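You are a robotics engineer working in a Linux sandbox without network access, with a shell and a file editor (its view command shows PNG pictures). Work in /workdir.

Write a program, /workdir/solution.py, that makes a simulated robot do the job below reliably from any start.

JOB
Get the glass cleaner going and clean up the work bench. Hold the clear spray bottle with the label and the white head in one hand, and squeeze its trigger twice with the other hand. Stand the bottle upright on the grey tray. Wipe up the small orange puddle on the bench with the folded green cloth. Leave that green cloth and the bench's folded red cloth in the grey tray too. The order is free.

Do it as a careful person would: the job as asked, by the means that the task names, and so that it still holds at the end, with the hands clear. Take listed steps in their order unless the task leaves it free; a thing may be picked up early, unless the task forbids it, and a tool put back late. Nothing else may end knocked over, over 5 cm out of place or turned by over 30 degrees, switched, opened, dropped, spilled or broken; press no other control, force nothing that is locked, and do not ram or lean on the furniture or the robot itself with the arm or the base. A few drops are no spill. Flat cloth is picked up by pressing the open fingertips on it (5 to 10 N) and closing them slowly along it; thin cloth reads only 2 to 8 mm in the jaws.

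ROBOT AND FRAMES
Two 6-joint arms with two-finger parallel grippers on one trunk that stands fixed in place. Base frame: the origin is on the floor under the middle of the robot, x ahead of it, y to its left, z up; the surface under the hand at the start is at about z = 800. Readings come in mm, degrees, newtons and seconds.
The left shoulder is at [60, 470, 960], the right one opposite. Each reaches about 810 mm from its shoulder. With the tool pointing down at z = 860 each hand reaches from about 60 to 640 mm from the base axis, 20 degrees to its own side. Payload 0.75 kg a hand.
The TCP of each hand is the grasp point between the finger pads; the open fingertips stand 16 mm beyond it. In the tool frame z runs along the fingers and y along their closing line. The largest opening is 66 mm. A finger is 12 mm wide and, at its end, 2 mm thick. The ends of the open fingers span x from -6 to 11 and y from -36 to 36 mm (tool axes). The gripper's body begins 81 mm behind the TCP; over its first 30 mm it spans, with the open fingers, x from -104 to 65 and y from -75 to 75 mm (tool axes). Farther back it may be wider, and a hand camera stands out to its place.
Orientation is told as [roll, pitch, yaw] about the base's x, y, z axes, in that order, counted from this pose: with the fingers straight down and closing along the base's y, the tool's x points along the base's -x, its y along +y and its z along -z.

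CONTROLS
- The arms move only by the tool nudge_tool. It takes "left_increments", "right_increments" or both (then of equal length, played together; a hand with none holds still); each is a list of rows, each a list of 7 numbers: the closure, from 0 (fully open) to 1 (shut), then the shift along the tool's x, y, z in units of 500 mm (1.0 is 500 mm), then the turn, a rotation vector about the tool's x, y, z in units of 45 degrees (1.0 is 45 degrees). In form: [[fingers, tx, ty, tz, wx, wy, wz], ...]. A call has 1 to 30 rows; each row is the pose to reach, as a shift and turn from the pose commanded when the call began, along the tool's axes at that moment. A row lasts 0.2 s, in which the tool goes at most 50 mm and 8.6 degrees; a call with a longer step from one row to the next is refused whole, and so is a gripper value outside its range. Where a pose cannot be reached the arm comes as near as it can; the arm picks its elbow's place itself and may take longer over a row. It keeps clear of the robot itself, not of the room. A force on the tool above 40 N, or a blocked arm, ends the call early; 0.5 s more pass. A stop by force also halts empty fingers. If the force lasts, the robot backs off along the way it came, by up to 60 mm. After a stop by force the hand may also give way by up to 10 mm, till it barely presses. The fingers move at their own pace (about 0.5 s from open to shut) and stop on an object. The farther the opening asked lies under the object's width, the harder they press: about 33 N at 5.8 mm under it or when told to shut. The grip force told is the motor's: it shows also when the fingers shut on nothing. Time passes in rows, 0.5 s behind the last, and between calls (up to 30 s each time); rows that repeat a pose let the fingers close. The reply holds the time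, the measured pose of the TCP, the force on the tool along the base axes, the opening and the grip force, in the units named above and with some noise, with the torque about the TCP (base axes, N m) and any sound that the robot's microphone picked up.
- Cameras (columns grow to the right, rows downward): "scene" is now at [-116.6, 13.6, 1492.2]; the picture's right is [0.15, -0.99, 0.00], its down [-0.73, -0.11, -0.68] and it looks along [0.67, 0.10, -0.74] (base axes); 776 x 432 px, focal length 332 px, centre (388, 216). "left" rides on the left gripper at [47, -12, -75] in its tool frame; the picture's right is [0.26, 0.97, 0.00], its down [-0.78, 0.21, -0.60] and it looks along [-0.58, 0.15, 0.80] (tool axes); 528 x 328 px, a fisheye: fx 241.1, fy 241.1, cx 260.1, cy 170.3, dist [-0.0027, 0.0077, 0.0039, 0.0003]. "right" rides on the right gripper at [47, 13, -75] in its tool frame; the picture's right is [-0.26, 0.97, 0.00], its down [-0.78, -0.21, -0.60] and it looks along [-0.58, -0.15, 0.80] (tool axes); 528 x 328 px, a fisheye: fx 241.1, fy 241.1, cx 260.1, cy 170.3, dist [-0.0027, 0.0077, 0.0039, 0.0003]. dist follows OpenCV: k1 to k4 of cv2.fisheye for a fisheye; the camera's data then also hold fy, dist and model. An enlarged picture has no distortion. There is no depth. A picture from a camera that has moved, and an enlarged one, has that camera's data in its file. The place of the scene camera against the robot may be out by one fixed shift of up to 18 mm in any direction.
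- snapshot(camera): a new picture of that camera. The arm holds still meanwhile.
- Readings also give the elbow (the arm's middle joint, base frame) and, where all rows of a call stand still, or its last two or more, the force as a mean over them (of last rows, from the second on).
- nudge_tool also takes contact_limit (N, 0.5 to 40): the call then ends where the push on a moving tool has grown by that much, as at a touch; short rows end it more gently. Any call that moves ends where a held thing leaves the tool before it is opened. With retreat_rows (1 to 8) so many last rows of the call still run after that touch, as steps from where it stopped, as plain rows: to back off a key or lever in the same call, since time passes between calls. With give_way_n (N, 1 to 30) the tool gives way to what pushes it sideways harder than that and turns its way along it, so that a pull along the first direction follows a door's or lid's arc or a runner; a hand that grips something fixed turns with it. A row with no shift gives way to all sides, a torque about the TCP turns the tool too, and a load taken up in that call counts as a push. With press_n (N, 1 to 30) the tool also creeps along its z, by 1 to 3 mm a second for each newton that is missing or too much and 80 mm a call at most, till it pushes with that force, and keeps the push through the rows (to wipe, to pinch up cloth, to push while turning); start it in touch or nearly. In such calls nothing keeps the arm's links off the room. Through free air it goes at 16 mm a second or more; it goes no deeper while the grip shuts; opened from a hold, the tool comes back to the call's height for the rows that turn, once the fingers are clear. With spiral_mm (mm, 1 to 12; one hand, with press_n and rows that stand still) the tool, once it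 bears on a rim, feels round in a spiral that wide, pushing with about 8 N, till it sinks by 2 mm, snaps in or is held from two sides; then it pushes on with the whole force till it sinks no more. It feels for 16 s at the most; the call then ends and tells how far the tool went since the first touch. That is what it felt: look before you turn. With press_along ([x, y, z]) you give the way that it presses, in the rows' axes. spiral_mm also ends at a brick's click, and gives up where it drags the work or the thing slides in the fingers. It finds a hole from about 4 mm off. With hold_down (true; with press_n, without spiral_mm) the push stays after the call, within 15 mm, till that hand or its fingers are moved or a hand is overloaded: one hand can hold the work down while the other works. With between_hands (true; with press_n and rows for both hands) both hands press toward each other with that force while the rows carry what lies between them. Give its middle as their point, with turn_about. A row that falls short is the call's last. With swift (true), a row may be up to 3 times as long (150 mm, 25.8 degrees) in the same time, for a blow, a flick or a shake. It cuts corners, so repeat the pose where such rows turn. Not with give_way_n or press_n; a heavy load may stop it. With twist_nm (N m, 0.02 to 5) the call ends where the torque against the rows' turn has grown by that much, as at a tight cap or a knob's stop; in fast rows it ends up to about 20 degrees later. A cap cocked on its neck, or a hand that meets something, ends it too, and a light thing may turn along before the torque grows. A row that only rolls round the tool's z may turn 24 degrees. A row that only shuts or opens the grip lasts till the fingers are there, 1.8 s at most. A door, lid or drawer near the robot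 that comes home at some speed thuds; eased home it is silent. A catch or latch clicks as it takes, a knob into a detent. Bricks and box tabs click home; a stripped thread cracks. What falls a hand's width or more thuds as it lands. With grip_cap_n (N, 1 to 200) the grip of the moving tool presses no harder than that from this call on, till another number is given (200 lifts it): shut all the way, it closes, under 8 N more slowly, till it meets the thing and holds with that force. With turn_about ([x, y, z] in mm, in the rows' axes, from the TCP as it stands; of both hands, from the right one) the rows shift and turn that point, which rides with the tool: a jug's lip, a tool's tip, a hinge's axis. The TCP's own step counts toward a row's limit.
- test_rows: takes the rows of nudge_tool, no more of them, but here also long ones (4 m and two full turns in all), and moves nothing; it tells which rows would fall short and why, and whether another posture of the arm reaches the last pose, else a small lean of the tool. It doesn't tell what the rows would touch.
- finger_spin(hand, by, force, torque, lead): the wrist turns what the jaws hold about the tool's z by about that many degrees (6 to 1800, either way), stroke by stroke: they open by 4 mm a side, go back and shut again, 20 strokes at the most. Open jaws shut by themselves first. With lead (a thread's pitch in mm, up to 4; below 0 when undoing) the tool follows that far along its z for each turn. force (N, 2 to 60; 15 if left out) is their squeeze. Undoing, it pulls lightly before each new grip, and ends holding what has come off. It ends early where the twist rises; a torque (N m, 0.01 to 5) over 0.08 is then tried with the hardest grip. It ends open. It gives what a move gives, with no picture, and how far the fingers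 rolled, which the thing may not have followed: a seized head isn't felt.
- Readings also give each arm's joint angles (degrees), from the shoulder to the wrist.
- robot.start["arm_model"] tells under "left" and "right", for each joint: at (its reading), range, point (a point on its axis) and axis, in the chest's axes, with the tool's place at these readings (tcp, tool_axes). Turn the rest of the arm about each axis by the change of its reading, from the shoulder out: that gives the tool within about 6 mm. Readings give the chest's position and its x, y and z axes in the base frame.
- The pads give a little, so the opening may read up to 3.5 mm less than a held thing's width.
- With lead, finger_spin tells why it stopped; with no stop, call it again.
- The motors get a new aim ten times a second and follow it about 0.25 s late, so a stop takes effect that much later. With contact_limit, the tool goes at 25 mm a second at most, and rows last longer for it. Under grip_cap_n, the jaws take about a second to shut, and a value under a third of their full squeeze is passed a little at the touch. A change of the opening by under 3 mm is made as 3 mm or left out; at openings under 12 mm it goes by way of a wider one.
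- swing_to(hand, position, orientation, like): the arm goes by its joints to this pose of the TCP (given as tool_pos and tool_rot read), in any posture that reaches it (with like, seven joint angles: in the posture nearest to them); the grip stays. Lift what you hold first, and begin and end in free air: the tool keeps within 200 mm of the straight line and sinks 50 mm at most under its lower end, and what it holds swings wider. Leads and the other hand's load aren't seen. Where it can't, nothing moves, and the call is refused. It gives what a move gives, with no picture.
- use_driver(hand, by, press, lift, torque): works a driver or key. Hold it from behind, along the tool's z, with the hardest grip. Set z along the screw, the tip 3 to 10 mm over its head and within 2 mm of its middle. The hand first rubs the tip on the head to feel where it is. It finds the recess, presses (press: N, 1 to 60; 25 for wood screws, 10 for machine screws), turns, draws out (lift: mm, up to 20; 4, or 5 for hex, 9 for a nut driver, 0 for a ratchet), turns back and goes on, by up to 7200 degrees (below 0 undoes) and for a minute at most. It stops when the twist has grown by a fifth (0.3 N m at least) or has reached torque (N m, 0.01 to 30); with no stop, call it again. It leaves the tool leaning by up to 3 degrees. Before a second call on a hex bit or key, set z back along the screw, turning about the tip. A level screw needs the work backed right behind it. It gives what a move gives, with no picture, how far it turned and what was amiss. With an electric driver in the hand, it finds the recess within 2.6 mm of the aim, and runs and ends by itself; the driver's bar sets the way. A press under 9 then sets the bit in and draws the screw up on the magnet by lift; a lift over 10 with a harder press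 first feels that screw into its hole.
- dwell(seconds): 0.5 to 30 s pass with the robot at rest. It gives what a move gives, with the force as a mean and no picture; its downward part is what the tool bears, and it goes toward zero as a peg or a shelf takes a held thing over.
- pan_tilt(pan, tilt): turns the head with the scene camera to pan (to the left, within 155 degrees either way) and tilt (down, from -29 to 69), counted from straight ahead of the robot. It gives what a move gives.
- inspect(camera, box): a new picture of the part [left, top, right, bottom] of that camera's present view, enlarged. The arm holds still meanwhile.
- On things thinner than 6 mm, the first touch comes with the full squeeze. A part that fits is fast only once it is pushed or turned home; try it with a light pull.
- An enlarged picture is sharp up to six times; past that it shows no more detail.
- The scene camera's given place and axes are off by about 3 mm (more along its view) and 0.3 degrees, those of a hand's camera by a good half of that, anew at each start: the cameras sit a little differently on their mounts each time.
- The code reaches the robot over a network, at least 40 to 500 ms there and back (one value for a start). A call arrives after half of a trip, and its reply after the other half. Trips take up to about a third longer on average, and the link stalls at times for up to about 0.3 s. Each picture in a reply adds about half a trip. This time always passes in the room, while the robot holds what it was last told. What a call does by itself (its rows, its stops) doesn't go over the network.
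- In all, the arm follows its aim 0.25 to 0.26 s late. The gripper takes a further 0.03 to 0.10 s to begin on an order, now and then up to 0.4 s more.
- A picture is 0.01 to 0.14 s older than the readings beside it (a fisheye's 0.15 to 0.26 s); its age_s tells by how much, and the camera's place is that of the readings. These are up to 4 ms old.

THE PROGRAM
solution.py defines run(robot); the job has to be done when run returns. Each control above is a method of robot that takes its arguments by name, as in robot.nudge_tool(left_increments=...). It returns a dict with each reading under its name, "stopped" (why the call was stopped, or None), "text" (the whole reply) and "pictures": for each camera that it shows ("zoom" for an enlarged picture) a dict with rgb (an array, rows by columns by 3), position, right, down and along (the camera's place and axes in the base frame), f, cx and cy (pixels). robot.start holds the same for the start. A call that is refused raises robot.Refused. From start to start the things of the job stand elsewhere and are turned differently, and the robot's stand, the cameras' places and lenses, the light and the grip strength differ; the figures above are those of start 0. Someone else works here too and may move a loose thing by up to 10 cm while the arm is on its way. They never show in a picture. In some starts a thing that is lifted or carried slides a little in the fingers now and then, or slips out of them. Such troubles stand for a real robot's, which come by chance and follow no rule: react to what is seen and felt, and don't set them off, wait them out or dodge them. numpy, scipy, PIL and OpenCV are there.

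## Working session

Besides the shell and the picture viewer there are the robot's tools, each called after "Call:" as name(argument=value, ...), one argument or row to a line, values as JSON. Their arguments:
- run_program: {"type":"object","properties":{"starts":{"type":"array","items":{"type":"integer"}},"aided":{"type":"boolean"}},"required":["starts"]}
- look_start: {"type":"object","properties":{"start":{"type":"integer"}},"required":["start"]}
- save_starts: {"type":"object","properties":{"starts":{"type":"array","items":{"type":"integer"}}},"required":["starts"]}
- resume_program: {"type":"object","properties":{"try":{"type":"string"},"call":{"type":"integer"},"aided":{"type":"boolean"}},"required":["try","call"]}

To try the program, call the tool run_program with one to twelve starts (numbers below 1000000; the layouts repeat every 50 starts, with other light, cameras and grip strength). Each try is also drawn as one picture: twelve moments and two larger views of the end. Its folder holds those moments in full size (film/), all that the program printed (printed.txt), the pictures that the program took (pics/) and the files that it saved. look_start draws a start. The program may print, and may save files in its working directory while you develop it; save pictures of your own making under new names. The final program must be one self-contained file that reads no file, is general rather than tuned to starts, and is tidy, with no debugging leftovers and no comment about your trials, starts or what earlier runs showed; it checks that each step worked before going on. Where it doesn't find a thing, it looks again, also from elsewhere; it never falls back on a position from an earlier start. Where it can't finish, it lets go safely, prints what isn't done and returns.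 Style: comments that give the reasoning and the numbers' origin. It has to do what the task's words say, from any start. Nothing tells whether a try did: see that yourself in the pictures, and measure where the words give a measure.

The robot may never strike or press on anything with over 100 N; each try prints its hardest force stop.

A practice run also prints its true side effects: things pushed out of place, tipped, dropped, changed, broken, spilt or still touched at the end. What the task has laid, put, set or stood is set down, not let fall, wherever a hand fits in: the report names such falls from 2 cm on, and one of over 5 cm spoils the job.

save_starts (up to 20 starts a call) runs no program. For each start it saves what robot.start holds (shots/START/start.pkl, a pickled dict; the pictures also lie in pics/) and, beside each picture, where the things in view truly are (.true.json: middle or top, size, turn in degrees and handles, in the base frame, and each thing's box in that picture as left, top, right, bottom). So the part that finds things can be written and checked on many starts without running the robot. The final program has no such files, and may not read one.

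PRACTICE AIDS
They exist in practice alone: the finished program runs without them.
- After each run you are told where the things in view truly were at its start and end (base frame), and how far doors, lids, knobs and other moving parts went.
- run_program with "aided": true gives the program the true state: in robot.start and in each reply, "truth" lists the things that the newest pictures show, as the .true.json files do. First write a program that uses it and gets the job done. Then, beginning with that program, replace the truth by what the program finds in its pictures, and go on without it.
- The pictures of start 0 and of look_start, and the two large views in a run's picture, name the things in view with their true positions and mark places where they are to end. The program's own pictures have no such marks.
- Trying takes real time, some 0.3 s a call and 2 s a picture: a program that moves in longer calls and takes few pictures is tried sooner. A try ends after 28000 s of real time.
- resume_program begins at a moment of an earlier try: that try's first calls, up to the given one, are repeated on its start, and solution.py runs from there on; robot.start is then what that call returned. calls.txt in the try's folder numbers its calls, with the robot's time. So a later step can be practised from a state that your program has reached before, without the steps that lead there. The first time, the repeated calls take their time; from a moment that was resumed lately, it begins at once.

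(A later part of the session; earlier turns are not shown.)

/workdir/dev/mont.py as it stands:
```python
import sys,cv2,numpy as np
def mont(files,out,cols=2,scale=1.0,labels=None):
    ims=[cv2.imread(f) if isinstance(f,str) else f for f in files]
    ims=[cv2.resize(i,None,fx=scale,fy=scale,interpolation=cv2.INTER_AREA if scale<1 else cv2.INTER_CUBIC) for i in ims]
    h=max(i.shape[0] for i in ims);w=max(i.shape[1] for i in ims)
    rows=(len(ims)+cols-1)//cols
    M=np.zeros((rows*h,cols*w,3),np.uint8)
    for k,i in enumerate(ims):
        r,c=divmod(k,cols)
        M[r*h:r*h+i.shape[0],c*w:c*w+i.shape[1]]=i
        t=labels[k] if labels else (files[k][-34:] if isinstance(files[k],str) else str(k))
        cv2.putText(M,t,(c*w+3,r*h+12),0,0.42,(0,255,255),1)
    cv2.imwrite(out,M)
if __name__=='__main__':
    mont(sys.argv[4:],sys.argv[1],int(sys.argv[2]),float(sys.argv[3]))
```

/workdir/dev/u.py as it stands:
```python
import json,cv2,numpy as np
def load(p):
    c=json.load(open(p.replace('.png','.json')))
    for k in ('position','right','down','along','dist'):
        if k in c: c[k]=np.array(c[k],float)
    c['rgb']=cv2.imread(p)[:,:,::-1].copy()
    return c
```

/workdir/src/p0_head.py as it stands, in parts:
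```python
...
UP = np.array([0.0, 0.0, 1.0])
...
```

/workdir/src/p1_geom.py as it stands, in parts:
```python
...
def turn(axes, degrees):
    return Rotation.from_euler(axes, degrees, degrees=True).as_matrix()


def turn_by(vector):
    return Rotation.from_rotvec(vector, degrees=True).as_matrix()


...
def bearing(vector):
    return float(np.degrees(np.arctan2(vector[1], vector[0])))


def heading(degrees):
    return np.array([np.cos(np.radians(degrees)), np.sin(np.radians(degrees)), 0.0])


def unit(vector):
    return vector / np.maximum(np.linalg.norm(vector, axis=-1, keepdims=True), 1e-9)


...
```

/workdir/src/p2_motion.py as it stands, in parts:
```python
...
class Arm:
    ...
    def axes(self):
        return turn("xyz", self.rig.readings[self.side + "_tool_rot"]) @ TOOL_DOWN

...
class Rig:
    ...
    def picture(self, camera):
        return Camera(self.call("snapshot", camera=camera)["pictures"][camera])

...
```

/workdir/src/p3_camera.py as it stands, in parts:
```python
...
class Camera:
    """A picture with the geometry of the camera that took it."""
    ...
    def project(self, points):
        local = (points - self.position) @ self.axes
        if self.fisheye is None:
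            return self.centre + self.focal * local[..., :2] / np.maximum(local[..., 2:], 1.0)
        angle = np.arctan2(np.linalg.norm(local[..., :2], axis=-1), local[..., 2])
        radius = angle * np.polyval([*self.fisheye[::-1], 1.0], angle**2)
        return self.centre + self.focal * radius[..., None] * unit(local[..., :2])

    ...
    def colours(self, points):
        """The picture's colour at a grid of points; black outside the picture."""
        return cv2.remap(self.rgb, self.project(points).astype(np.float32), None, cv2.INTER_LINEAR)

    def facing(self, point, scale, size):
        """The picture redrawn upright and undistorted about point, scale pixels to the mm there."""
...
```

Call:
run_program(
  starts=[0,1,2,4],
  aided=true,
)

```text
start 0: the program ran to its end; ended at 68 s after 47 calls; force stops 0; side effects: none; picture: runs/006_start0/film.png
truly, at the start (base frame, mm): labelled spray bottle middle [480.0, 0.0, 882.0], turned -90.0 degrees; labelled spray trigger middle [480.0, 25.0, 974.0], turned to -0.0 degrees (shut 0.0, open 22.0); tray middle [367.0, 265.0, 808.0], turned -100.0 degrees; cleaning cloth middle [504.0, -153.0, 809.0], its own corners [[445.0, -54.0, 802.0], [444.0, -70.0, 807.0], [429.0, -69.0, 810.0], [454.0, -58.0, 816.0]], 29% lying open; cleaning cloth middle [569.0, 119.0, 806.0], its own corners [[516.0, 191.0, 802.0], [512.0, 180.0, 802.0], [512.0, 182.0, 806.0], [521.0, 189.0, 807.0]], 27% lying open; labelled spray head middle [480.0, 6.0, 906.0], turned -90.0 degrees; worn scouring pad middle [640.0, -735.0, 805.0]; cleaning cloth middle [642.0, -512.0, 802.0], its own corners [[482.0, -368.0, 801.0], [497.0, -650.0, 801.0], [784.0, -646.0, 804.0], [770.0, -364.0, 801.0]], 100%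 lying open; top right drawer middle [440.0, -585.0, 667.0], slid to 0.0 (shut 0.0, open 400.0)
truly, at the end (base frame, mm): labelled spray bottle middle [480.0, 0.0, 882.0], turned -90.0 degrees; labelled spray trigger middle [480.0, 25.0, 974.0], turned to -0.0 degrees (shut 0.0, open 22.0); tray middle [367.0, 265.0, 808.0], turned -100.0 degrees; cleaning cloth middle [414.0, 309.0, 827.0], its own corners [[391.0, 376.0, 806.0], [388.0, 363.0, 811.0], [395.0, 387.0, 826.0], [433.0, 384.0, 841.0]], 18% lying open; cleaning cloth middle [324.0, 303.0, 824.0], its own corners [[319.0, 386.0, 813.0], [305.0, 379.0, 824.0], [305.0, 380.0, 829.0], [313.0, 379.0, 825.0]], 20% lying open; labelled spray head middle [480.0, 6.0, 906.0], turned -90.0 degrees
truly, parts that move: labelled spray trigger turns from 0 (shut) to 22 (open) degrees: -0 at the start, -0 to -0 on the way, -0 at the end; top right drawer slides from 0 (shut) to 400 (open) mm: 0 at the start, 0 to 0 on the way, 0 at the end; top left drawer slides from 0 (shut) to 400 (open) mm: 0 at the start, 0 to 0 on the way, 0 at the end; hand wash bottle pump slides from 0 (shut) to 13 (open) mm: -0 at the start, -0 to -0 on the way, -0 at the end; right cupboard door turns from 0 (shut) to 95 (open) degrees: 0 at the start, 0 to 0 on the way, 0 at the end; left cupboard door turns from 0 (shut) to 95 (open) degrees: 0 at the start, 0 to 0 on the way, 0 at the end
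var 0 real 353.34145879745483 [-5.8  1.2] [-4.8  0.1]

start 1: the program ran to its end; ended at 73 s after 47 calls; force stops 0; side effects: none; picture: runs/006_start1/film.png
truly, at the start (base frame, mm): labelled spray bottle middle [480.0, -50.0, 882.0], turned -90.0 degrees; labelled spray trigger middle [480.0, -25.0, 974.0], turned to -0.0 degrees (shut 0.0, open 22.0); tray middle [347.0, 148.0, 808.0], turned -94.0 degrees; cleaning cloth middle [504.0, -203.0, 809.0], its own corners [[445.0, -104.0, 802.0], [444.0, -120.0, 807.0], [429.0, -119.0, 810.0], [454.0, -108.0, 816.0]], 29% lying open; cleaning cloth middle [569.0, 69.0, 806.0], its own corners [[516.0, 141.0, 802.0], [512.0, 130.0, 802.0], [512.0, 132.0, 806.0], [521.0, 139.0, 807.0]], 27% lying open; labelled spray head middle [480.0, -44.0, 906.0], turned -90.0 degrees; top left drawer middle [440.0, 335.0, 667.0], slid to 0.0 (shut 0.0, open 400.0)
truly, at the end (base frame, mm): labelled spray bottle middle [480.0, -50.0, 882.0], turned -90.0 degrees; labelled spray trigger middle [480.0, -25.0, 974.0], turned to -0.0 degrees (shut 0.0, open 22.0); tray middle [347.0, 148.0, 808.0], turned -94.0 degrees; cleaning cloth middle [377.0, 188.0, 824.0], its own corners [[391.0, 262.0, 807.0], [377.0, 256.0, 813.0], [392.0, 276.0, 828.0], [405.0, 257.0, 819.0]], 19% lying open; cleaning cloth middle [302.0, 192.0, 831.0], its own corners [[319.0, 266.0, 814.0], [334.0, 260.0, 833.0], [336.0, 263.0, 841.0], [347.0, 255.0, 846.0]], 19% lying open; labelled spray head middle [480.0, -44.0, 906.0], turned -90.0 degrees; squeegee middle [640.0, 440.0, 812.0], turned -2.0 degrees
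truly, parts that move: labelled spray trigger turns from 0 (shut) to 22 (open) degrees: -0 at the start, -0 to -0 on the way, -0 at the end; top left drawer slides from 0 (shut) to 400 (open) mm: 0 at the start, 0 to 0 on the way, 0 at the end; hand wash bottle pump slides from 0 (shut) to 13 (open) mm: -0 at the start, -0 to -0 on the way, -0 at the end; top right drawer slides from 0 (shut) to 400 (open) mm: 0 at the start, 0 to 0 on the way, 0 at the end; right cupboard door turns from 0 (shut) to 95 (open) degrees: 0 at the start, 0 to 0 on the way, 0 at the end; left cupboard door turns from 0 (shut) to 95 (open) degrees: 0 at the start, 0 to 0 on the way, 0 at the end
var 0 real 378.05763506889343 [-6.5 -0.9] [-4.8 -0.3]

start 2: the program ran to its end; ended at 74 s after 51 calls; force stops 0; side effects: none; picture: runs/006_start2/film.png
truly, at the start (base frame, mm): labelled spray bottle middle [480.0, 100.0, 882.0], turned -90.0 degrees; labelled spray trigger middle [480.0, 125.0, 974.0], turned to -0.0 degrees (shut 0.0, open 22.0); tray middle [358.0, 259.0, 808.0], turned 178.0 degrees; cleaning cloth middle [504.0, -53.0, 809.0], its own corners [[445.0, 46.0, 802.0], [444.0, 30.0, 807.0], [429.0, 31.0, 810.0], [454.0, 42.0, 816.0]], 29% lying open; cleaning cloth middle [569.0, 219.0, 806.0], its own corners [[516.0, 291.0, 802.0], [512.0, 280.0, 802.0], [512.0, 282.0, 806.0], [521.0, 289.0, 807.0]], 27% lying open; labelled spray head middle [480.0, 106.0, 906.0], turned -90.0 degrees
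truly, at the end (base frame, mm): labelled spray bottle middle [480.0, 100.0, 882.0], turned -90.0 degrees; labelled spray trigger middle [480.0, 125.0, 974.0], turned to -0.0 degrees (shut 0.0, open 22.0); tray middle [358.0, 259.0, 808.0], turned 178.0 degrees; cleaning cloth middle [404.0, 290.0, 822.0], its own corners [[384.0, 343.0, 808.0], [390.0, 351.0, 819.0], [379.0, 366.0, 821.0], [349.0, 379.0, 833.0]], 23% lying open; cleaning cloth middle [418.0, 274.0, 832.0], its own corners [[525.0, 289.0, 802.0], [532.0, 273.0, 801.0], [462.0, 359.0, 824.0], [325.0, 363.0, 818.0]], 41% lying open; labelled spray head middle [480.0, 106.0, 906.0], turned -90.0 degrees; top left drawer middle [440.0, 485.0, 667.0], slid to 0.0 (shut 0.0, open 400.0); cleaning cloth middle [642.0, -412.0, 802.0], its own corners [[482.0, -268.0, 801.0], [497.0, -550.0, 801.0], [784.0, -546.0, 804.0], [770.0, -264.0, 801.0]], 100% lying open; top right drawer middle [440.0, -485.0, 667.0], slid to 0.0 (shut 0.0, open 400.0)
truly, parts that move: labelled spray trigger turns from 0 (shut) to 22 (open) degrees: -0 at the start, -0 to -0 on the way, -0 at the end; top left drawer slides from 0 (shut) to 400 (open) mm: 0 at the start, 0 to 0 on the way, 0 at the end; top right drawer slides from 0 (shut) to 400 (open) mm: 0 at the start, 0 to 0 on the way, 0 at the end; hand wash bottle pump slides from 0 (shut) to 13 (open) mm: -0 at the start, -0 to -0 on the way, -0 at the end; right cupboard door turns from 0 (shut) to 95 (open) degrees: 0 at the start, 0 to 0 on the way, 0 at the end; left cupboard door turns from 0 (shut) to 95 (open) degrees: 0 at the start, 0 to 0 on the way, 0 at the end
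var 1 real 398.212055683136 [-3.7  1.2] [-4.8  0. ]

start 4: the program ran to its end; ended at 73 s after 51 calls; force stops 0; side effects: none; picture: runs/006_start4/film.png
truly, at the start (base frame, mm): labelled spray bottle middle [480.0, -50.0, 882.0], turned -90.0 degrees; labelled spray trigger middle [480.0, -25.0, 974.0], turned to -0.0 degrees (shut 0.0, open 22.0); tray middle [338.0, 163.0, 808.0], turned 94.0 degrees; cleaning cloth middle [504.0, -203.0, 809.0], its own corners [[445.0, -104.0, 802.0], [444.0, -120.0, 807.0], [429.0, -119.0, 810.0], [454.0, -108.0, 816.0]], 29% lying open; cleaning cloth middle [569.0, 69.0, 806.0], its own corners [[516.0, 141.0, 802.0], [512.0, 130.0, 802.0], [512.0, 132.0, 806.0], [521.0, 139.0, 807.0]], 27% lying open; labelled spray head middle [480.0, -44.0, 906.0], turned -90.0 degrees; top left drawer middle [440.0, 335.0, 667.0], slid to 0.0 (shut 0.0, open 400.0)
truly, at the end (base frame, mm): labelled spray bottle middle [480.0, -50.0, 882.0], turned -90.0 degrees; labelled spray trigger middle [480.0, -25.0, 974.0], turned to -0.0 degrees (shut 0.0, open 22.0); tray middle [338.0, 163.0, 808.0], turned 94.0 degrees; cleaning cloth middle [372.0, 189.0, 819.0], its own corners [[338.0, 282.0, 809.0], [331.0, 265.0, 806.0], [299.0, 264.0, 809.0], [318.0, 275.0, 830.0]], 25% lying open; cleaning cloth middle [300.0, 206.0, 827.0], its own corners [[340.0, 277.0, 850.0], [329.0, 274.0, 859.0], [329.0, 275.0, 863.0], [341.0, 267.0, 863.0]], 18% lying open; labelled spray head middle [480.0, -44.0, 906.0], turned -90.0 degrees; squeegee middle [640.0, 440.0, 812.0], turned -2.0 degrees
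truly, parts that move: labelled spray trigger turns from 0 (shut) to 22 (open) degrees: -0 at the start, -0 to -0 on the way, -0 at the end; top left drawer slides from 0 (shut) to 400 (open) mm: 0 at the start, 0 to 0 on the way, 0 at the end; hand wash bottle pump slides from 0 (shut) to 13 (open) mm: -0 at the start, -0 to -0 on the way, -0 at the end; top right drawer slides from 0 (shut) to 400 (open) mm: 0 at the start, 0 to 0 on the way, 0 at the end; right cupboard door turns from 0 (shut) to 95 (open) degrees: 0 at the start, 0 to 0 on the way, 0 at the end; left cupboard door turns from 0 (shut) to 95 (open) degrees: 0 at the start, 0 to 0 on the way, 0 at the end
var 1 real 409.45376420021057 [-4.2  0.7] [-4.8  0.3]
```

```bash
cd /workdir; for s in 0 1 2 4; do echo == $s; grep -e pinch -e '[0-9]p ' -e stop -e reach -e heard runs/006_start$s/dev.txt | cut -c1-200; done; for s in 0 1 2 4; do python3 dev/mont.py tmp/s$s.png 5 0.45 $(ls runs/006_start$s/pics/*zoom.png | tail -n +3); done
```

```text
== 0
pinch right [ 504. -153.  809.] 0 90
  #12 nudge_t  t15.8 r5 R6p [495.8, -144.7, 828.4] [1, 0, 0] F[2, 0, 8] w65.8  
  #13 nudge_t  t19.0 r29 R4p [497.3, -143.5, 826.3] [1, 0, 0] F[3, 2, 12] w14.3  
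  #15 nudge_t  t22.3 r36 R12p [343.3, -241.7, 826.0] [2, 0, 0] F[9, 11, 11] w14.0  
  #17 nudge_t  t24.1 r19 R5p [320.6, -113.7, 827.6] [1, 0, 0] F[-7, -13, 9] w14.0  
pinch left [ 328. -123.  810.] -30.0 60
  #23 nudge_t  t35.9 r10 L6p [320.6, -117.4, 826.9] [0, -31, -30] F[1, -4, 10] w65.8  
  #24 nudge_t  t38.5 r27 L4p [321.0, -119.7, 825.3] [0, -31, -30] F[-6, 18, 9] w13.5  
pinch left [569. 119. 806.] -35 75
  #36 nudge_t  t54.7 r4 L6p [560.6, 116.7, 824.8] [0, -15, -36] F[8, -5, 11] w65.5  
  #37 nudge_t  t57.7 r20 L4p [560.9, 114.9, 823.6] [0, -15, -36] F[-8, 6, 12] w8.8  
== 1
pinch right [ 504. -203.  809.] 0 90
  #12 nudge_t  t17.1 r5 R6p [502.6, -201.5, 827.7] [0, 0, 0] F[4, 2, 8] w65.7  
  #13 nudge_t  t20.0 r21 R4p [503.9, -199.1, 826.2] [0, -1, 0] F[-4, -3, 11] w14.9  
  #15 nudge_t  t23.6 r38 R13p [344.4, -292.2, 826.2] [1, -1, 0] F[9, 12, 13] w14.6  
  #17 nudge_t  t26.1 r23 R7p [319.9, -83.0, 826.8] [0, 0, 0] F[-6, -14, 8] w14.6  
pinch left [314. -76. 811.] -10 70
  #23 nudge_t  t37.4 r10 L6p [307.6, -75.1, 830.1] [0, -20, -10] F[0, -2, 10] w66.0  
  #24 nudge_t  t40.2 r28 L4p [308.9, -76.3, 829.4] [0, -21, -10] F[-4, 11, 11] w15.2  
pinch left [569.  69. 806.] -35 65
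  #36 nudge_t  t58.1 r6 L6p [565.1, 67.5, 824.8] [1, -25, -37] F[4, -3, 8] w66.0  
  #37 nudge_t  t61.2 r24 L4p [567.2, 66.4, 823.2] [1, -26, -36] F[-15, 12, 10] w9.0  
== 2
pinch right [504. -53. 809.] 0 70
  #12 nudge_t  t15.7 r5 R6p [499.4, -52.3, 830.0] [0, -20, 0] F[3, 2, 8] w65.9  
  #13 nudge_t  t18.6 r27 R4p [501.4, -50.0, 827.7] [1, -21, 0] F[-11, -13, 9] w14.4  
  #15 nudge_t  t21.7 r31 R12p [341.2, -139.2, 827.3] [2, -21, 0] F[5, 15, 13] w14.4  
  #17 nudge_t  t25.8 r41 R17p [340.8, -137.4, 827.2] [2, -22, 0] F[4, 14, 14] w14.4  
  #19 nudge_t  t29.9 r43 R17p [341.5, -136.2, 827.2] [2, -22, 0] F[3, 14, 14] w14.4  
  #21 nudge_t  t31.6 r17 R5p [324.0, -18.2, 828.2] [1, -21, 0] F[-4, -15, 8] w14.4  
pinch left [325. -18. 810.] -90 90
  #27 nudge_t  t43.7 r11 L6p [320.3, -19.2, 831.2] [0, 0, -90] F[1, -1, 10] w65.9  
  #28 nudge_t  t46.5 r24 L4p [319.8, -21.0, 829.1] [0, -1, -90] F[-4, 5, 12] w14.1  
pinch left [569. 219. 806.] -35 85
  #40 nudge_t  t61.5 r3 L6p [567.0, 224.0, 826.4] [0, -5, -35] F[5, -3, 6] w65.5  
  #41 nudge_t  t64.2 r17 L4p [567.9, 222.7, 822.3] [0, -6, -35] F[-5, 2, 10] w2.2  
== 4
pinch right [ 504. -203.  809.] 0 90
  #12 nudge_t  t15.3 r3 R6p [503.4, -200.0, 830.0] [0, 0, 0] F[5, 3, 6] w65.9  
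  #13 nudge_t  t17.8 r23 R4p [505.4, -198.9, 824.7] [1, -1, 0] F[-1, -2, 11] w12.9  
  #15 nudge_t  t21.1 r40 R13p [343.8, -288.6, 824.8] [2, -1, -1] F[10, 11, 14] w12.3  
  #17 nudge_t  t25.3 r45 R17p [344.9, -286.6, 824.2] [2, -2, -1] F[9, 13, 19] w12.3  
  #19 nudge_t  t29.4 r47 R17p [344.7, -286.8, 824.2] [2, -2, -1] F[9, 12, 19] w12.3  
  #21 nudge_t  t31.5 r23 R7p [319.2, -86.5, 825.3] [1, -1, -1] F[-7, -15, 8] w12.3  
pinch left [314. -86. 810.] -90 75
  #27 nudge_t  t42.8 r12 L6p [311.5, -81.9, 826.7] [0, -15, -90] F[4, -7, 10] w65.9  
  #28 nudge_t  t45.2 r24 L4p [311.7, -84.1, 826.2] [0, -16, -90] F[5, -8, 12] w15.2  
pinch left [569.  69. 806.] -35 65
  #40 nudge_t  t60.4 r3 L6p [563.1, 70.8, 827.3] [0, -25, -35] F[4, -2, 6] w65.9  
  #41 nudge_t  t63.4 r18 L4p [565.4, 68.5, 825.1] [0, -26, -35] F[-14, 11, 10] w8.7  
```

```bash
cd /workdir
f=""; for s in 0 1 2 4; do z=($(ls runs/006_start$s/pics/*zoom.png)); n=${#z[@]}; f="$f ${z[$((n-6))]} ${z[$((n-4))]} ${z[$((n-2))]} ${z[$((n-1))]}"; done; python3 dev/mont.py tmp/a.png 4 0.55 $f; z=($(ls runs/006_start4/pics/*zoom.png)); y=($(ls runs/006_start0/pics/*zoom.png)); python3 dev/mont.py tmp/b.png 3 0.7 ${z[0]} ${z[1]} ${y[0]} ${z[3]} ${z[4]} ${z[5]}
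```

```text
(no output)
```

View /workdir/tmp/a.png

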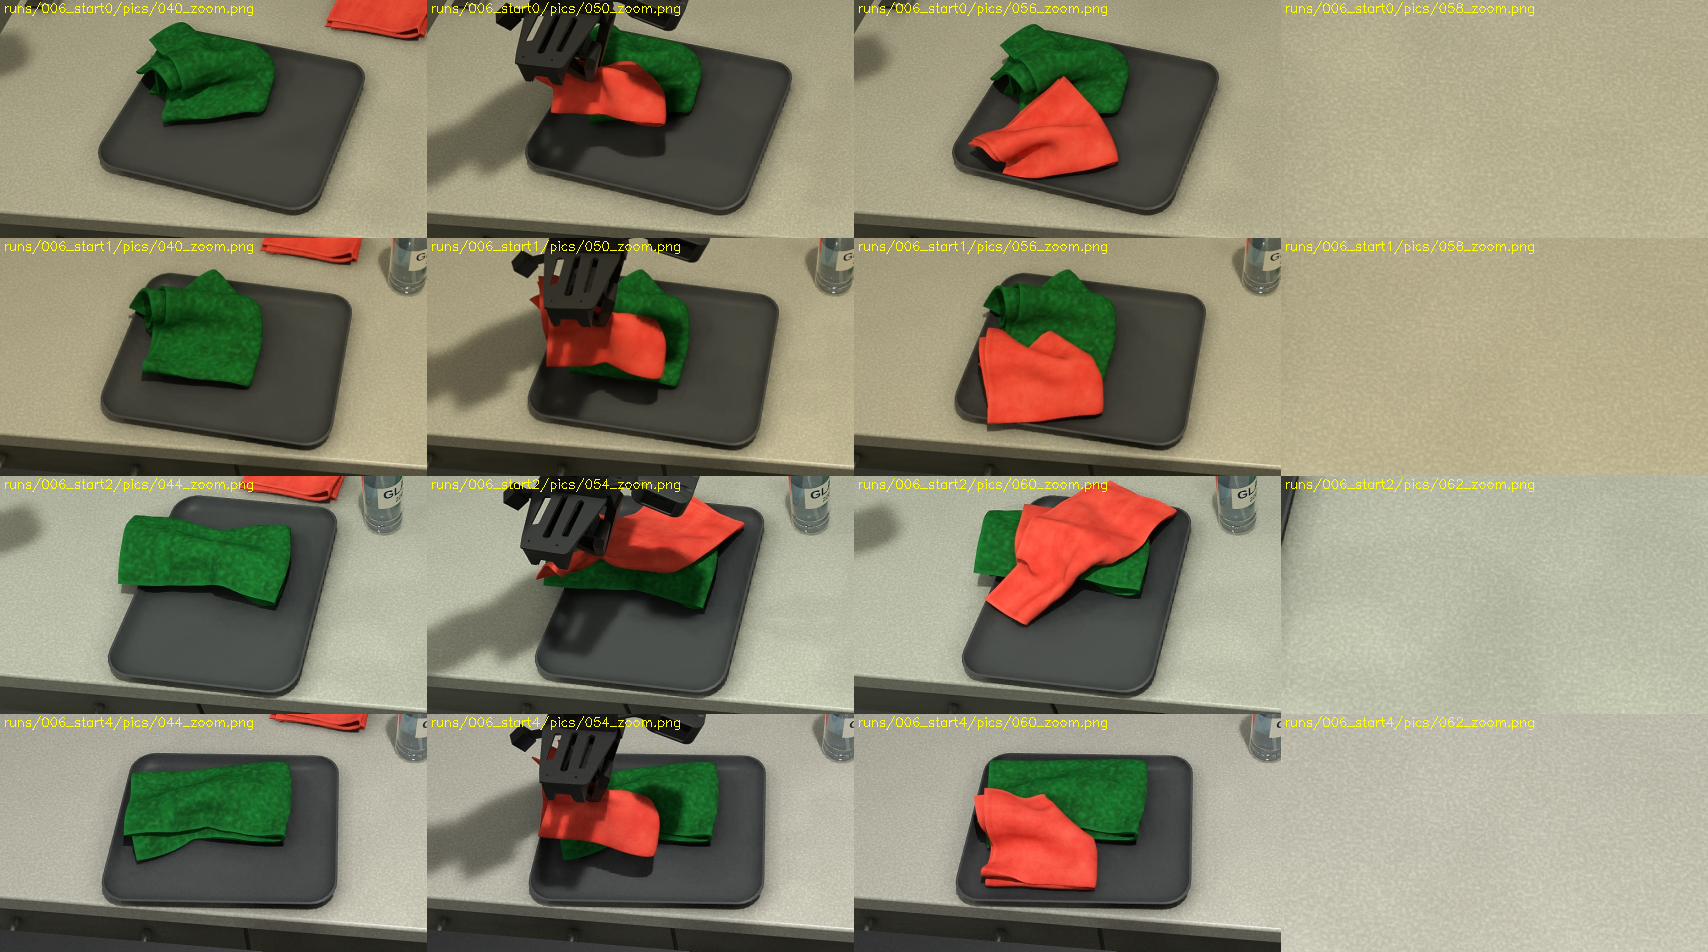

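View /workdir/tmp/b.png

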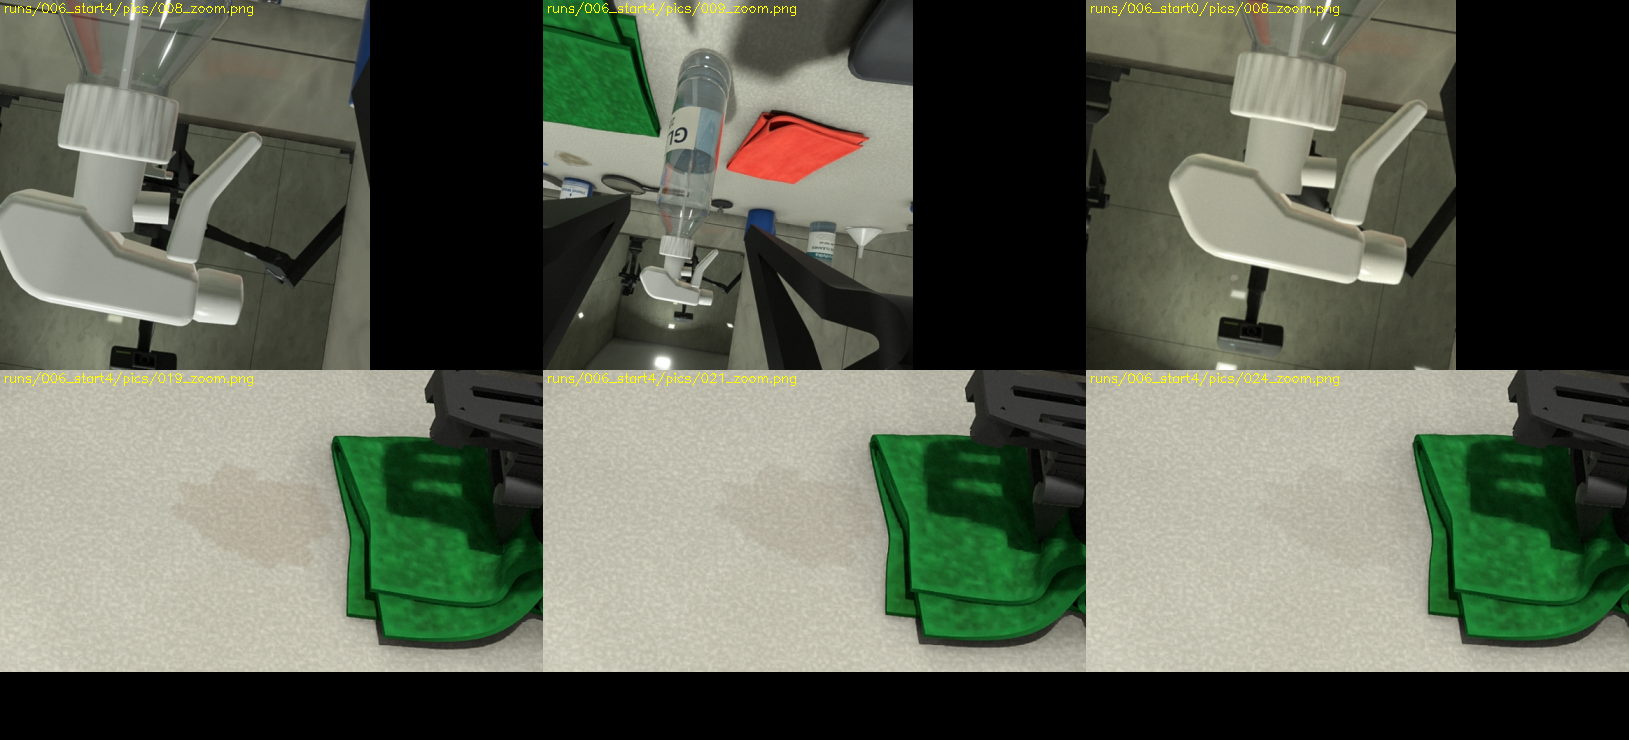

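```bash
cd /workdir; cat src/p[0-3]*.py > dev/cur.py; python3 - <<'E'
import sys; sys.path.insert(0,'dev')
from cur import *
from u import load
from mont import mont
ims=[]
for f,o in (('runs/006_start0/pics/008_zoom.png',0),('runs/006_start4/pics/008_zoom.png',-50)):
    d=load(f);c=Camera(d);print(c.position,c.focal,c.rgb.shape,d.get('model'))
    # pixel of the collar's middle
    u,v=((1288-1086)/.7,92/.7) if o==0 else (119/.7,124/.7)
    ray=c.axes@[(u-c.centre[0])/c.focal,(v-c.centre[1])/c.focal,1];want=np.array([480,o,955])-c.position
    rv=np.cross(unit(ray),unit(want));print(np.degrees(rv));c.axes=turn_by(np.degrees(rv))@c.axes
    S=9;Y,Z=np.meshgrid(np.arange(-40,50,1/S),np.arange(215,125,-1/S))
    im=c.colours(np.stack([Y*0+480,Y+o,Z+800],-1))[:,:,::-1].copy()
    for y in range(-40,50,10): cv2.line(im,((y+40)*S,0),((y+40)*S,900),(0,0,255),1);cv2.putText(im,str(y),((y+40)*S+2,30),0,.5,(0,255,255))
    for z in range(130,215,10): cv2.line(im,(0,(215-z)*S),(900,(215-z)*S),(0,0,255),1);cv2.putText(im,str(z),(2,(215-z)*S-2),0,.5,(0,255,255))
    ims.append(im)
mont(ims,'tmp/a.png')
E
```

```text
[307.7   3.4 968. ] 918.4 (528, 528, 3) None
[-0.16479325 -1.49544873 -1.79302704]
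[309.9 -48.1 966.3] 915.0 (528, 528, 3) None
[0.37591992 3.00754873 5.15306506]
```

View /workdir/tmp/a.png

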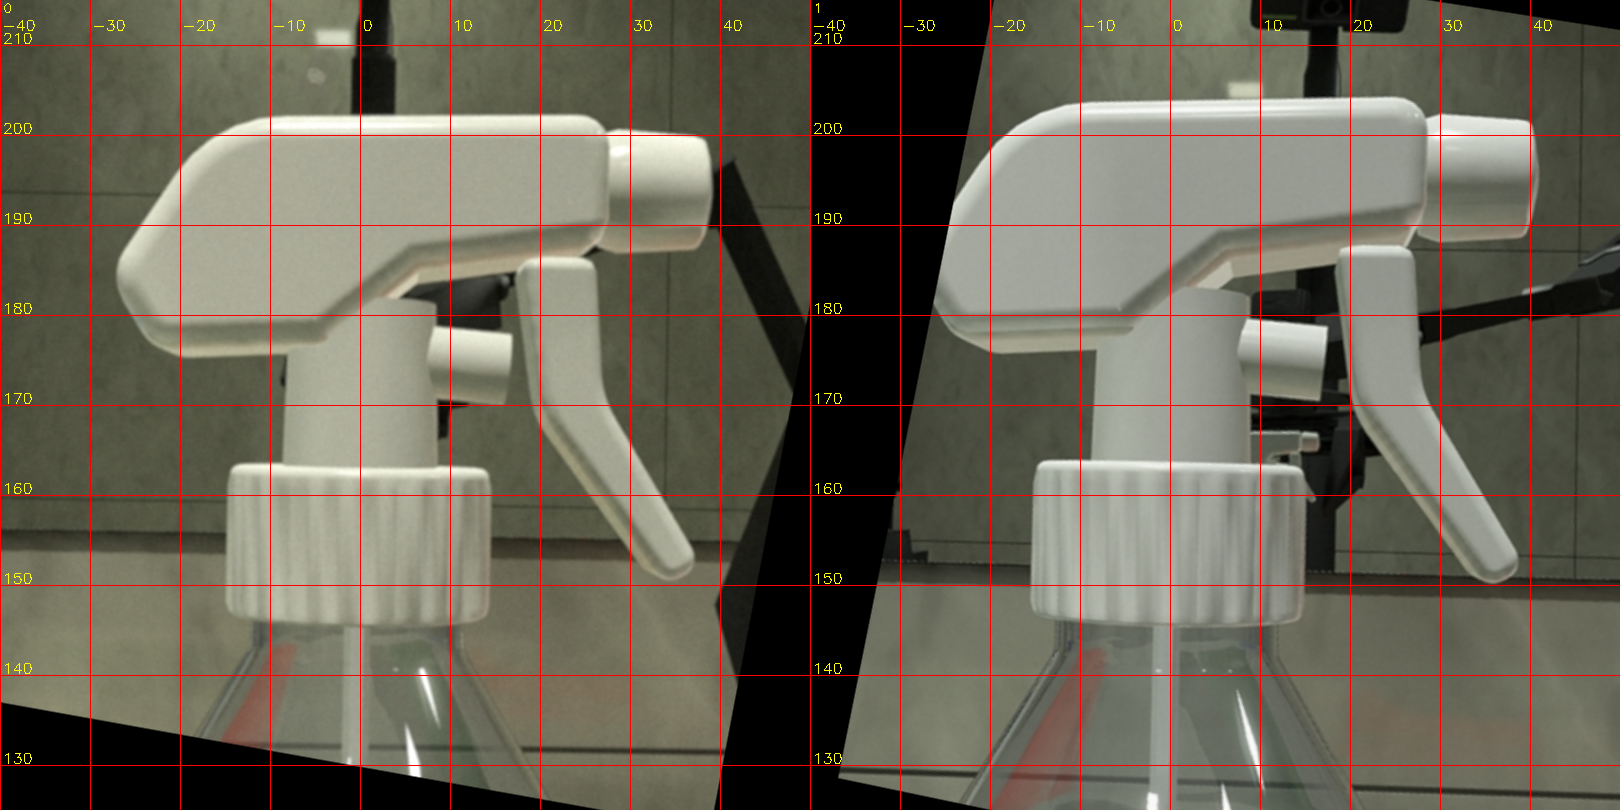

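```bash
cd /workdir; cat > src/p4_bottle.py <<'E'

# --------------------------------------------------------- finding the bottle
#
# The bottle is clear and its head nearly the bench's colour, so it is found by its outline.
# Its frame: origin in the middle of the foot, x toward the nozzle, z up. The sizes below are
# measured from enlarged side views.

BOTTLE_RADIUS, BOTTLE_HEIGHT = 23.6, 205.0
COLLAR = np.array([0.0, 0.0, 159.0])


def rings(*levels):
    """Points of a round upright part from (radius, z) pairs."""
    return np.array([r * heading(a) + z * UP for r, z in levels for a in range(0, 360, 15)])


def slab(half_width, *corners):
    """Points of a flat part from its (x, z) corners; its edges are rounded by about 2 mm."""
    outer = np.array(corners, float)
    inner = outer - 1.8 * unit(outer - outer.mean(0))
    return np.array([(x, side * y, z) for side in (-1, 1)
                     for y, shape in ((half_width - 1.8, outer), (half_width, inner))
                     for x, z in shape])


WHITE_PARTS = [
    rings((14.1, 151.5), (14.1, 167)),                                            # collar
    rings((8.2, 167), (8.2, 186)),                                                # stem
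    slab(9.5, (-26, 188), (-24, 183), (-20, 180), (-4, 180.5), (6, 187.5),        # head, rear
         (6, 205), (-10, 205), (-15, 203.3), (-19.5, 199.5)),
    slab(9.5, (-4, 187), (24, 190), (26.3, 193), (26.3, 203), (24, 205), (-4, 205)),  # front
    rings((6.4, 25), (6.0, 37.8))[:, ::-1] + 197.2 * UP,                          # nozzle
    slab(5.0, (17, 190), (25, 190), (26, 176), (19, 173)),                        # trigger, root
    slab(5.0, (24, 179), (35.8, 158), (34.5, 155.5), (31.5, 156), (19, 173)),     # and blade
]
GLASS_PARTS = [rings((21, 0), (BOTTLE_RADIUS, 4), (BOTTLE_RADIUS, 122), (20.5, 132), (11.2, 149))]
# The label goes round the back of the bottle; its upper and lower edges.
LABEL_EDGES = [np.array([BOTTLE_RADIUS * heading(a) + z * UP for a in range(105, 256, 15)])
               for z in (57.0, 93.0)]


@dataclass
class Bottle:
    foot: np.ndarray
    axes: np.ndarray
    match: float = 0.0  # the share of its outline that the picture showed

    @classmethod
    def standing(cls, foot, nozzle):
        return cls(np.array(foot, float), turn("z", nozzle))

    def point(self, local):
        return self.foot + np.asarray(local, float) @ self.axes.T

    def moved(self, shift=0.0, spin=(0.0, 0.0, 0.0)):
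        """The bottle turned about its collar by a rotation vector, and shifted."""
        axes = turn_by(spin) @ self.axes
        return Bottle(self.point(COLLAR) + shift - axes @ COLLAR, axes)

    @property
    def nozzle(self):
        return bearing(self.axes[:, 0])

    @property
    def tilt(self):
        return float(np.degrees(np.arccos(np.clip(self.axes[2, 2], -1, 1))))

    def balls(self):
        body = [(*self.point((0, 0, z)), 25) for z in range(20, 150, 20)]
        return np.array(body + [(*self.point((6, 0, z)), 33) for z in (165, 185)])


def edge_samples(camera, starts, ends, step):
    """Points along edges, step pixels apart, with the edges' normals in the picture."""
    way = camera.project(ends) - camera.project(starts)
    length = np.linalg.norm(way, axis=1)
    total = np.cumsum(length)
    run = np.arange(step / 2, total[-1], step)
    edge = np.searchsorted(total, run)
    share = 1 - (total[edge] - run) / length[edge]
    points = starts[edge] + share[:, None] * (ends - starts)[edge]
    return points, unit(way[edge, ::-1] * [1, -1])


def outline(camera, bottle, step):
    """The bottle's outline as points in its own frame, their normals and which are white."""
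    hulls = []
    for part in WHITE_PARTS + GLASS_PARTS:
        points = bottle.point(part)
        order = cv2.convexHull(camera.project(points).astype(np.float32), returnPoints=False)
        hulls.append(points[order[:, 0]])
    corners = [camera.project(hull) for hull in hulls]
    sides = [unit((np.roll(c, -1, 0) - c)[:, ::-1] * [1, -1]) for c in corners]
    found = []
    for index, hull in enumerate(hulls):
        # The white parts show best and tell the turn, so they are sampled more densely.
        white = index < len(WHITE_PARTS)
        points, normals = edge_samples(camera, hull, np.roll(hull, -1, 0),
                                       step if white else 2 * step)
        pixels, free = camera.project(points), np.ones(len(points), bool)
        for other in range(len(WHITE_PARTS) if white else len(hulls)):
            if other != index:
                beyond = pixels @ sides[other].T - (corners[other] * sides[other]).sum(1)
                free &= beyond.max(1) > -0.1
        found.append((points[free], normals[free], np.full(free.sum(), white)))
    for edge in map(bottle.point, LABEL_EDGES):
        points, normals = edge_samples(camera, edge[:-1], edge[1:], 2 * step)
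        outward = ((points - bottle.foot) @ bottle.axes)[:, :2] @ bottle.axes[:, :2].T
        free = (unit(outward) * unit(camera.position - points)).sum(1) > 0.2
        found.append((points[free], normals[free], np.zeros(free.sum(), bool)))
    points, normals, white = (np.concatenate(column) for column in zip(*found))
    return (points - bottle.foot) @ bottle.axes, normals, white


class Edges:
    """The edges of an upright view, for matching outlines to it."""

    def __init__(self, view):
        self.view = view
        # In the logarithm an edge is as strong in shadow as in full light.
        light = np.log(cv2.cvtColor(view.rgb, cv2.COLOR_RGB2GRAY).astype(np.float32) + 20)
        light = cv2.GaussianBlur(light, (0, 0), 0.9)
        seen = ndimage.binary_erosion(view.rgb.any(2), iterations=4)
        slope = np.dstack(np.gradient(light)[::-1]) * seen[..., None]
        # Beyond 2 % a pixel, twice the bench's grain, all edges count nearly the same.
        self.slope = (slope / np.sqrt((slope**2).sum(2, keepdims=True) + 0.02**2)).astype(np.float32)
        self.raw = slope.astype(np.float32)
        self.field = cv2.GaussianBlur(self._doubled(self.slope), (0, 0), 1.0)

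    @staticmethod
    def _doubled(vectors):
        """Directions at twice their angle, so that dark-to-light equals light-to-dark."""
        x, y = vectors[..., 0], vectors[..., 1]
        return np.stack([x * x - y * y, 2 * x * y], -1).astype(np.float32)

    def slide(self, bottle, reach):
        """The bottle shifted across the view, by up to reach mm, to where it matches best."""
        view = self.view
        local, normals, _ = outline(view, bottle, 2.0)
        mm = (bottle.point(COLLAR) - view.position) @ view.axes[:, 2] / view.focal
        margin = int(reach / mm)
        pixels = np.round(view.project(bottle.point(local))).astype(int)
        low, size = pixels.min(0), np.ptp(pixels, axis=0) + 1
        template = np.zeros((size[1], size[0], 2), np.float32)
        template[tuple((pixels - low).T[::-1])] = self._doubled(normals)
        crop = np.float32([[1, 0, margin - low[0]], [0, 1, margin - low[1]]])
        window = cv2.warpAffine(self.field, crop, tuple(map(int, size + 2 * margin)))
        _, best, _, at = cv2.minMaxLoc(cv2.matchTemplate(window, template, cv2.TM_CCORR))
        found = bottle.moved(view.axes[:, :2] @ (np.array(at) - margin) * mm)
        found.match = best / len(local)
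        return found

    def _across(self, field, pixels, normals, offsets):
        places = pixels[:, None] + normals[:, None] * offsets[:, None]
        return cv2.remap(field, places.astype(np.float32), None, cv2.INTER_LINEAR)

    def fit(self, bottle, spread):
        """Pull the outline onto the nearest edges. spread: how far each of the three shifts
        and three turns is expected to change; it settles what the view leaves open."""
        view, change = self.view, np.zeros(6)
        for reach in (7, 6, 5, 4, 3, 3, 2.5, 2.5):
            now = bottle.moved(change[:3], change[3:])
            local, normals, _ = outline(view, now, 3.0)
            pixels = view.project(now.point(local))
            offsets = np.arange(-reach, reach + 0.1, 0.25)
            slope = self._across(self.raw, pixels, normals, offsets)
            along = np.abs((slope * normals[:, None]).sum(2))
            strength = along * (along / (np.linalg.norm(slope, axis=2) + 1e-6))**4
            best = (np.sqrt(strength) * np.exp(-0.5 * (offsets / reach)**2)).argmax(1)
            miss, strength = offsets[best], strength[np.arange(len(best)), best]
            nudged = [bottle.moved(c[:3], c[3:]) for c in change + 0.1 * np.eye(6)]
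            effect = np.array([((view.project(n.point(local)) - pixels) * normals).sum(1) / 0.1
                               for n in nudged]).T
            step, prior = np.zeros(6), 4 / np.square(spread)
            for _ in range(4):
                weight = strength / (strength + 0.015) / (1 + ((miss - effect @ step) / (reach / 3))**2)
                step = np.linalg.solve(effect.T * weight @ effect + np.diag(prior),
                                       effect.T * weight @ miss - prior * change)
            change += step
        found = bottle.moved(change[:3], change[3:])
        local, normals, white = outline(view, found, 3.0)
        slope = self._across(self.slope, view.project(found.point(local)), normals,
                             np.array([-1.0, 0.0, 1.0]))
        agreement = (self._doubled(slope) * self._doubled(normals)[:, None]).sum(2).max(1)
        found.match = float(np.average(agreement, weights=np.where(white, 1.0, 0.5)))
        return found


def match_bottle(camera, guesses, reach, spread, settle=lambda bottle: bottle, keep=4):
    """The pose that fits the picture best, searched within reach mm of each guess."""
    middle = np.mean([guess.point((0, 0, 120)) for guess in guesses], axis=0)
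    size = np.array([280, 300]) + 2 * int(reach)
    coarse = Edges(camera.facing(middle, 1.0, size))
    rough = sorted((coarse.slide(guess, reach) for guess in guesses), key=lambda b: -b.match)
    fine = Edges(camera.facing(middle, 2.0, 2 * size))
    return max((fine.fit(settle(bottle), spread) for bottle in rough[:keep]), key=lambda b: b.match)


def bottle_from_hand(camera, guess, rough=True):
    """The bottle as a hand's camera places it, so with the same error as that hand's readings.

    A rough guess may be off by the errors of two arms: 25 mm and 8 degrees.
    """
    sight = unit(guess.point(COLLAR) - camera.position)
    tries = itertools.product((-20, -10, 0, 10, 20), (-7, -3.5, 0, 3.5, 7)) if rough else \
        itertools.product((-6, 0, 6), (-2, 0, 2))
    guesses = [guess.moved(depth * sight, lean * sight) for depth, lean in tries]
    return match_bottle(camera, guesses, 45 if rough else 15, np.array([10, 10, 10, 4, 4, 8.0]))


def bottle_on_level(camera, guesses, reach, spread=(10, 10, 0.1, 1.5, 1.5, 15), keep=4):
    """The bottle in a scene picture; the guesses' height tells its distance."""
    def settle(bottle):
        sight = bottle.point(COLLAR) - camera.position
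        return bottle.moved(sight * (guesses[0].foot[2] - bottle.foot[2]) / sight[2])

    return match_bottle(camera, guesses, reach, np.array(spread, float), settle, keep)

E
cat >> dev/u.py <<'E'
def overlay(c,b,scale=2.0,size=(260,480),mid=110,txt=''):
    import cur
    v=c.facing(b.point((0,0,mid)),scale,size);im=v.rgb[:,:,::-1].copy()
    loc,n,w=cur.outline(v,b,4.0)
    for p,ww in zip(v.project(b.point(loc)),w): cv2.circle(im,(int(round(p[0]*8)),int(round(p[1]*8))),4,(0,0,255) if ww else (255,0,255),-1,cv2.LINE_AA,3)
    cv2.putText(im,f'{b.match:.2f} '+txt,(3,28),0,.45,(0,255,255),1)
    return im
E
cat src/p[0-4]*.py > dev/cur.py; cat > dev/t1.py <<'E'
import sys,time,glob; sys.path.insert(0,'dev')
from cur import *
from u import *
from mont import mont
np.set_printoptions(suppress=True,precision=1)
ims=[];lab=[]
def rep(f,c,b,t): print(f,b.foot,round(b.nozzle),round(b.tilt,1),round(b.match,2),round(time.time()-t,1));ims.append(overlay(c,b));lab.append(f[9:].replace('pics/',''))
for s,y in ((0,0),(1,-50),(2,100)):
    f=f'runs/004_start{s}/pics/006_zoom.png';c=Camera(load(f));t=time.time()
    rep(f,c,bottle_on_level(c,[Bottle.standing([490,y+10,800],a) for a in range(5,360,15)],40),t)
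    for f in sorted(glob.glob(f'runs/004_start{s}/pics/*right.png'))[2:3]:
        c=Camera(load(f));t=time.time();rep(f,c,bottle_from_hand(c,Bottle.standing([480,y,800],90)),t)
for s,p,a in ((0,[392,-2,841],53),(2,[397,23,844],47)):
    for f in sorted(glob.glob(f'runs/004_start{s}/pics/*left.png'))[2:5]:
        c=Camera(load(f));t=time.time();rep(f,c,bottle_from_hand(c,Bottle.standing(p,a)),t)
mont(ims,'tmp/a.png',6,1,lab)
E
python3 dev/t1.py
```

```text
runs/004_start0/pics/006_zoom.png [463.8  -1.7 800.1] 85 2.1 0.57 0.3
runs/004_start0/pics/013_right.png [490.1  -1.7 803.8] 89 1.9 0.58 0.3
runs/004_start1/pics/006_zoom.png [460.7 -50.  800. ] 85 1.0 0.62 0.3
runs/004_start1/pics/012_right.png [456.8 -43.4 806.1] 91 3.5 0.31 0.3Traceback (most recent call last):
  File "/workdir/dev/t1.py", line 9, in <module>
    f=f'runs/004_start{s}/pics/006_zoom.png';c=Camera(load(f));t=time.time()
                                                      ~~~~^^^
  File "/workdir/dev/u.py", line 3, in load
    c=json.load(open(p.replace('.png','.json')))
                ~~~~^^^^^^^^^^^^^^^^^^^^^^^^^^^
FileNotFoundError: [Errno 2] No such file or directory: 'runs/004_start2/pics/006_zoom.json'
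```

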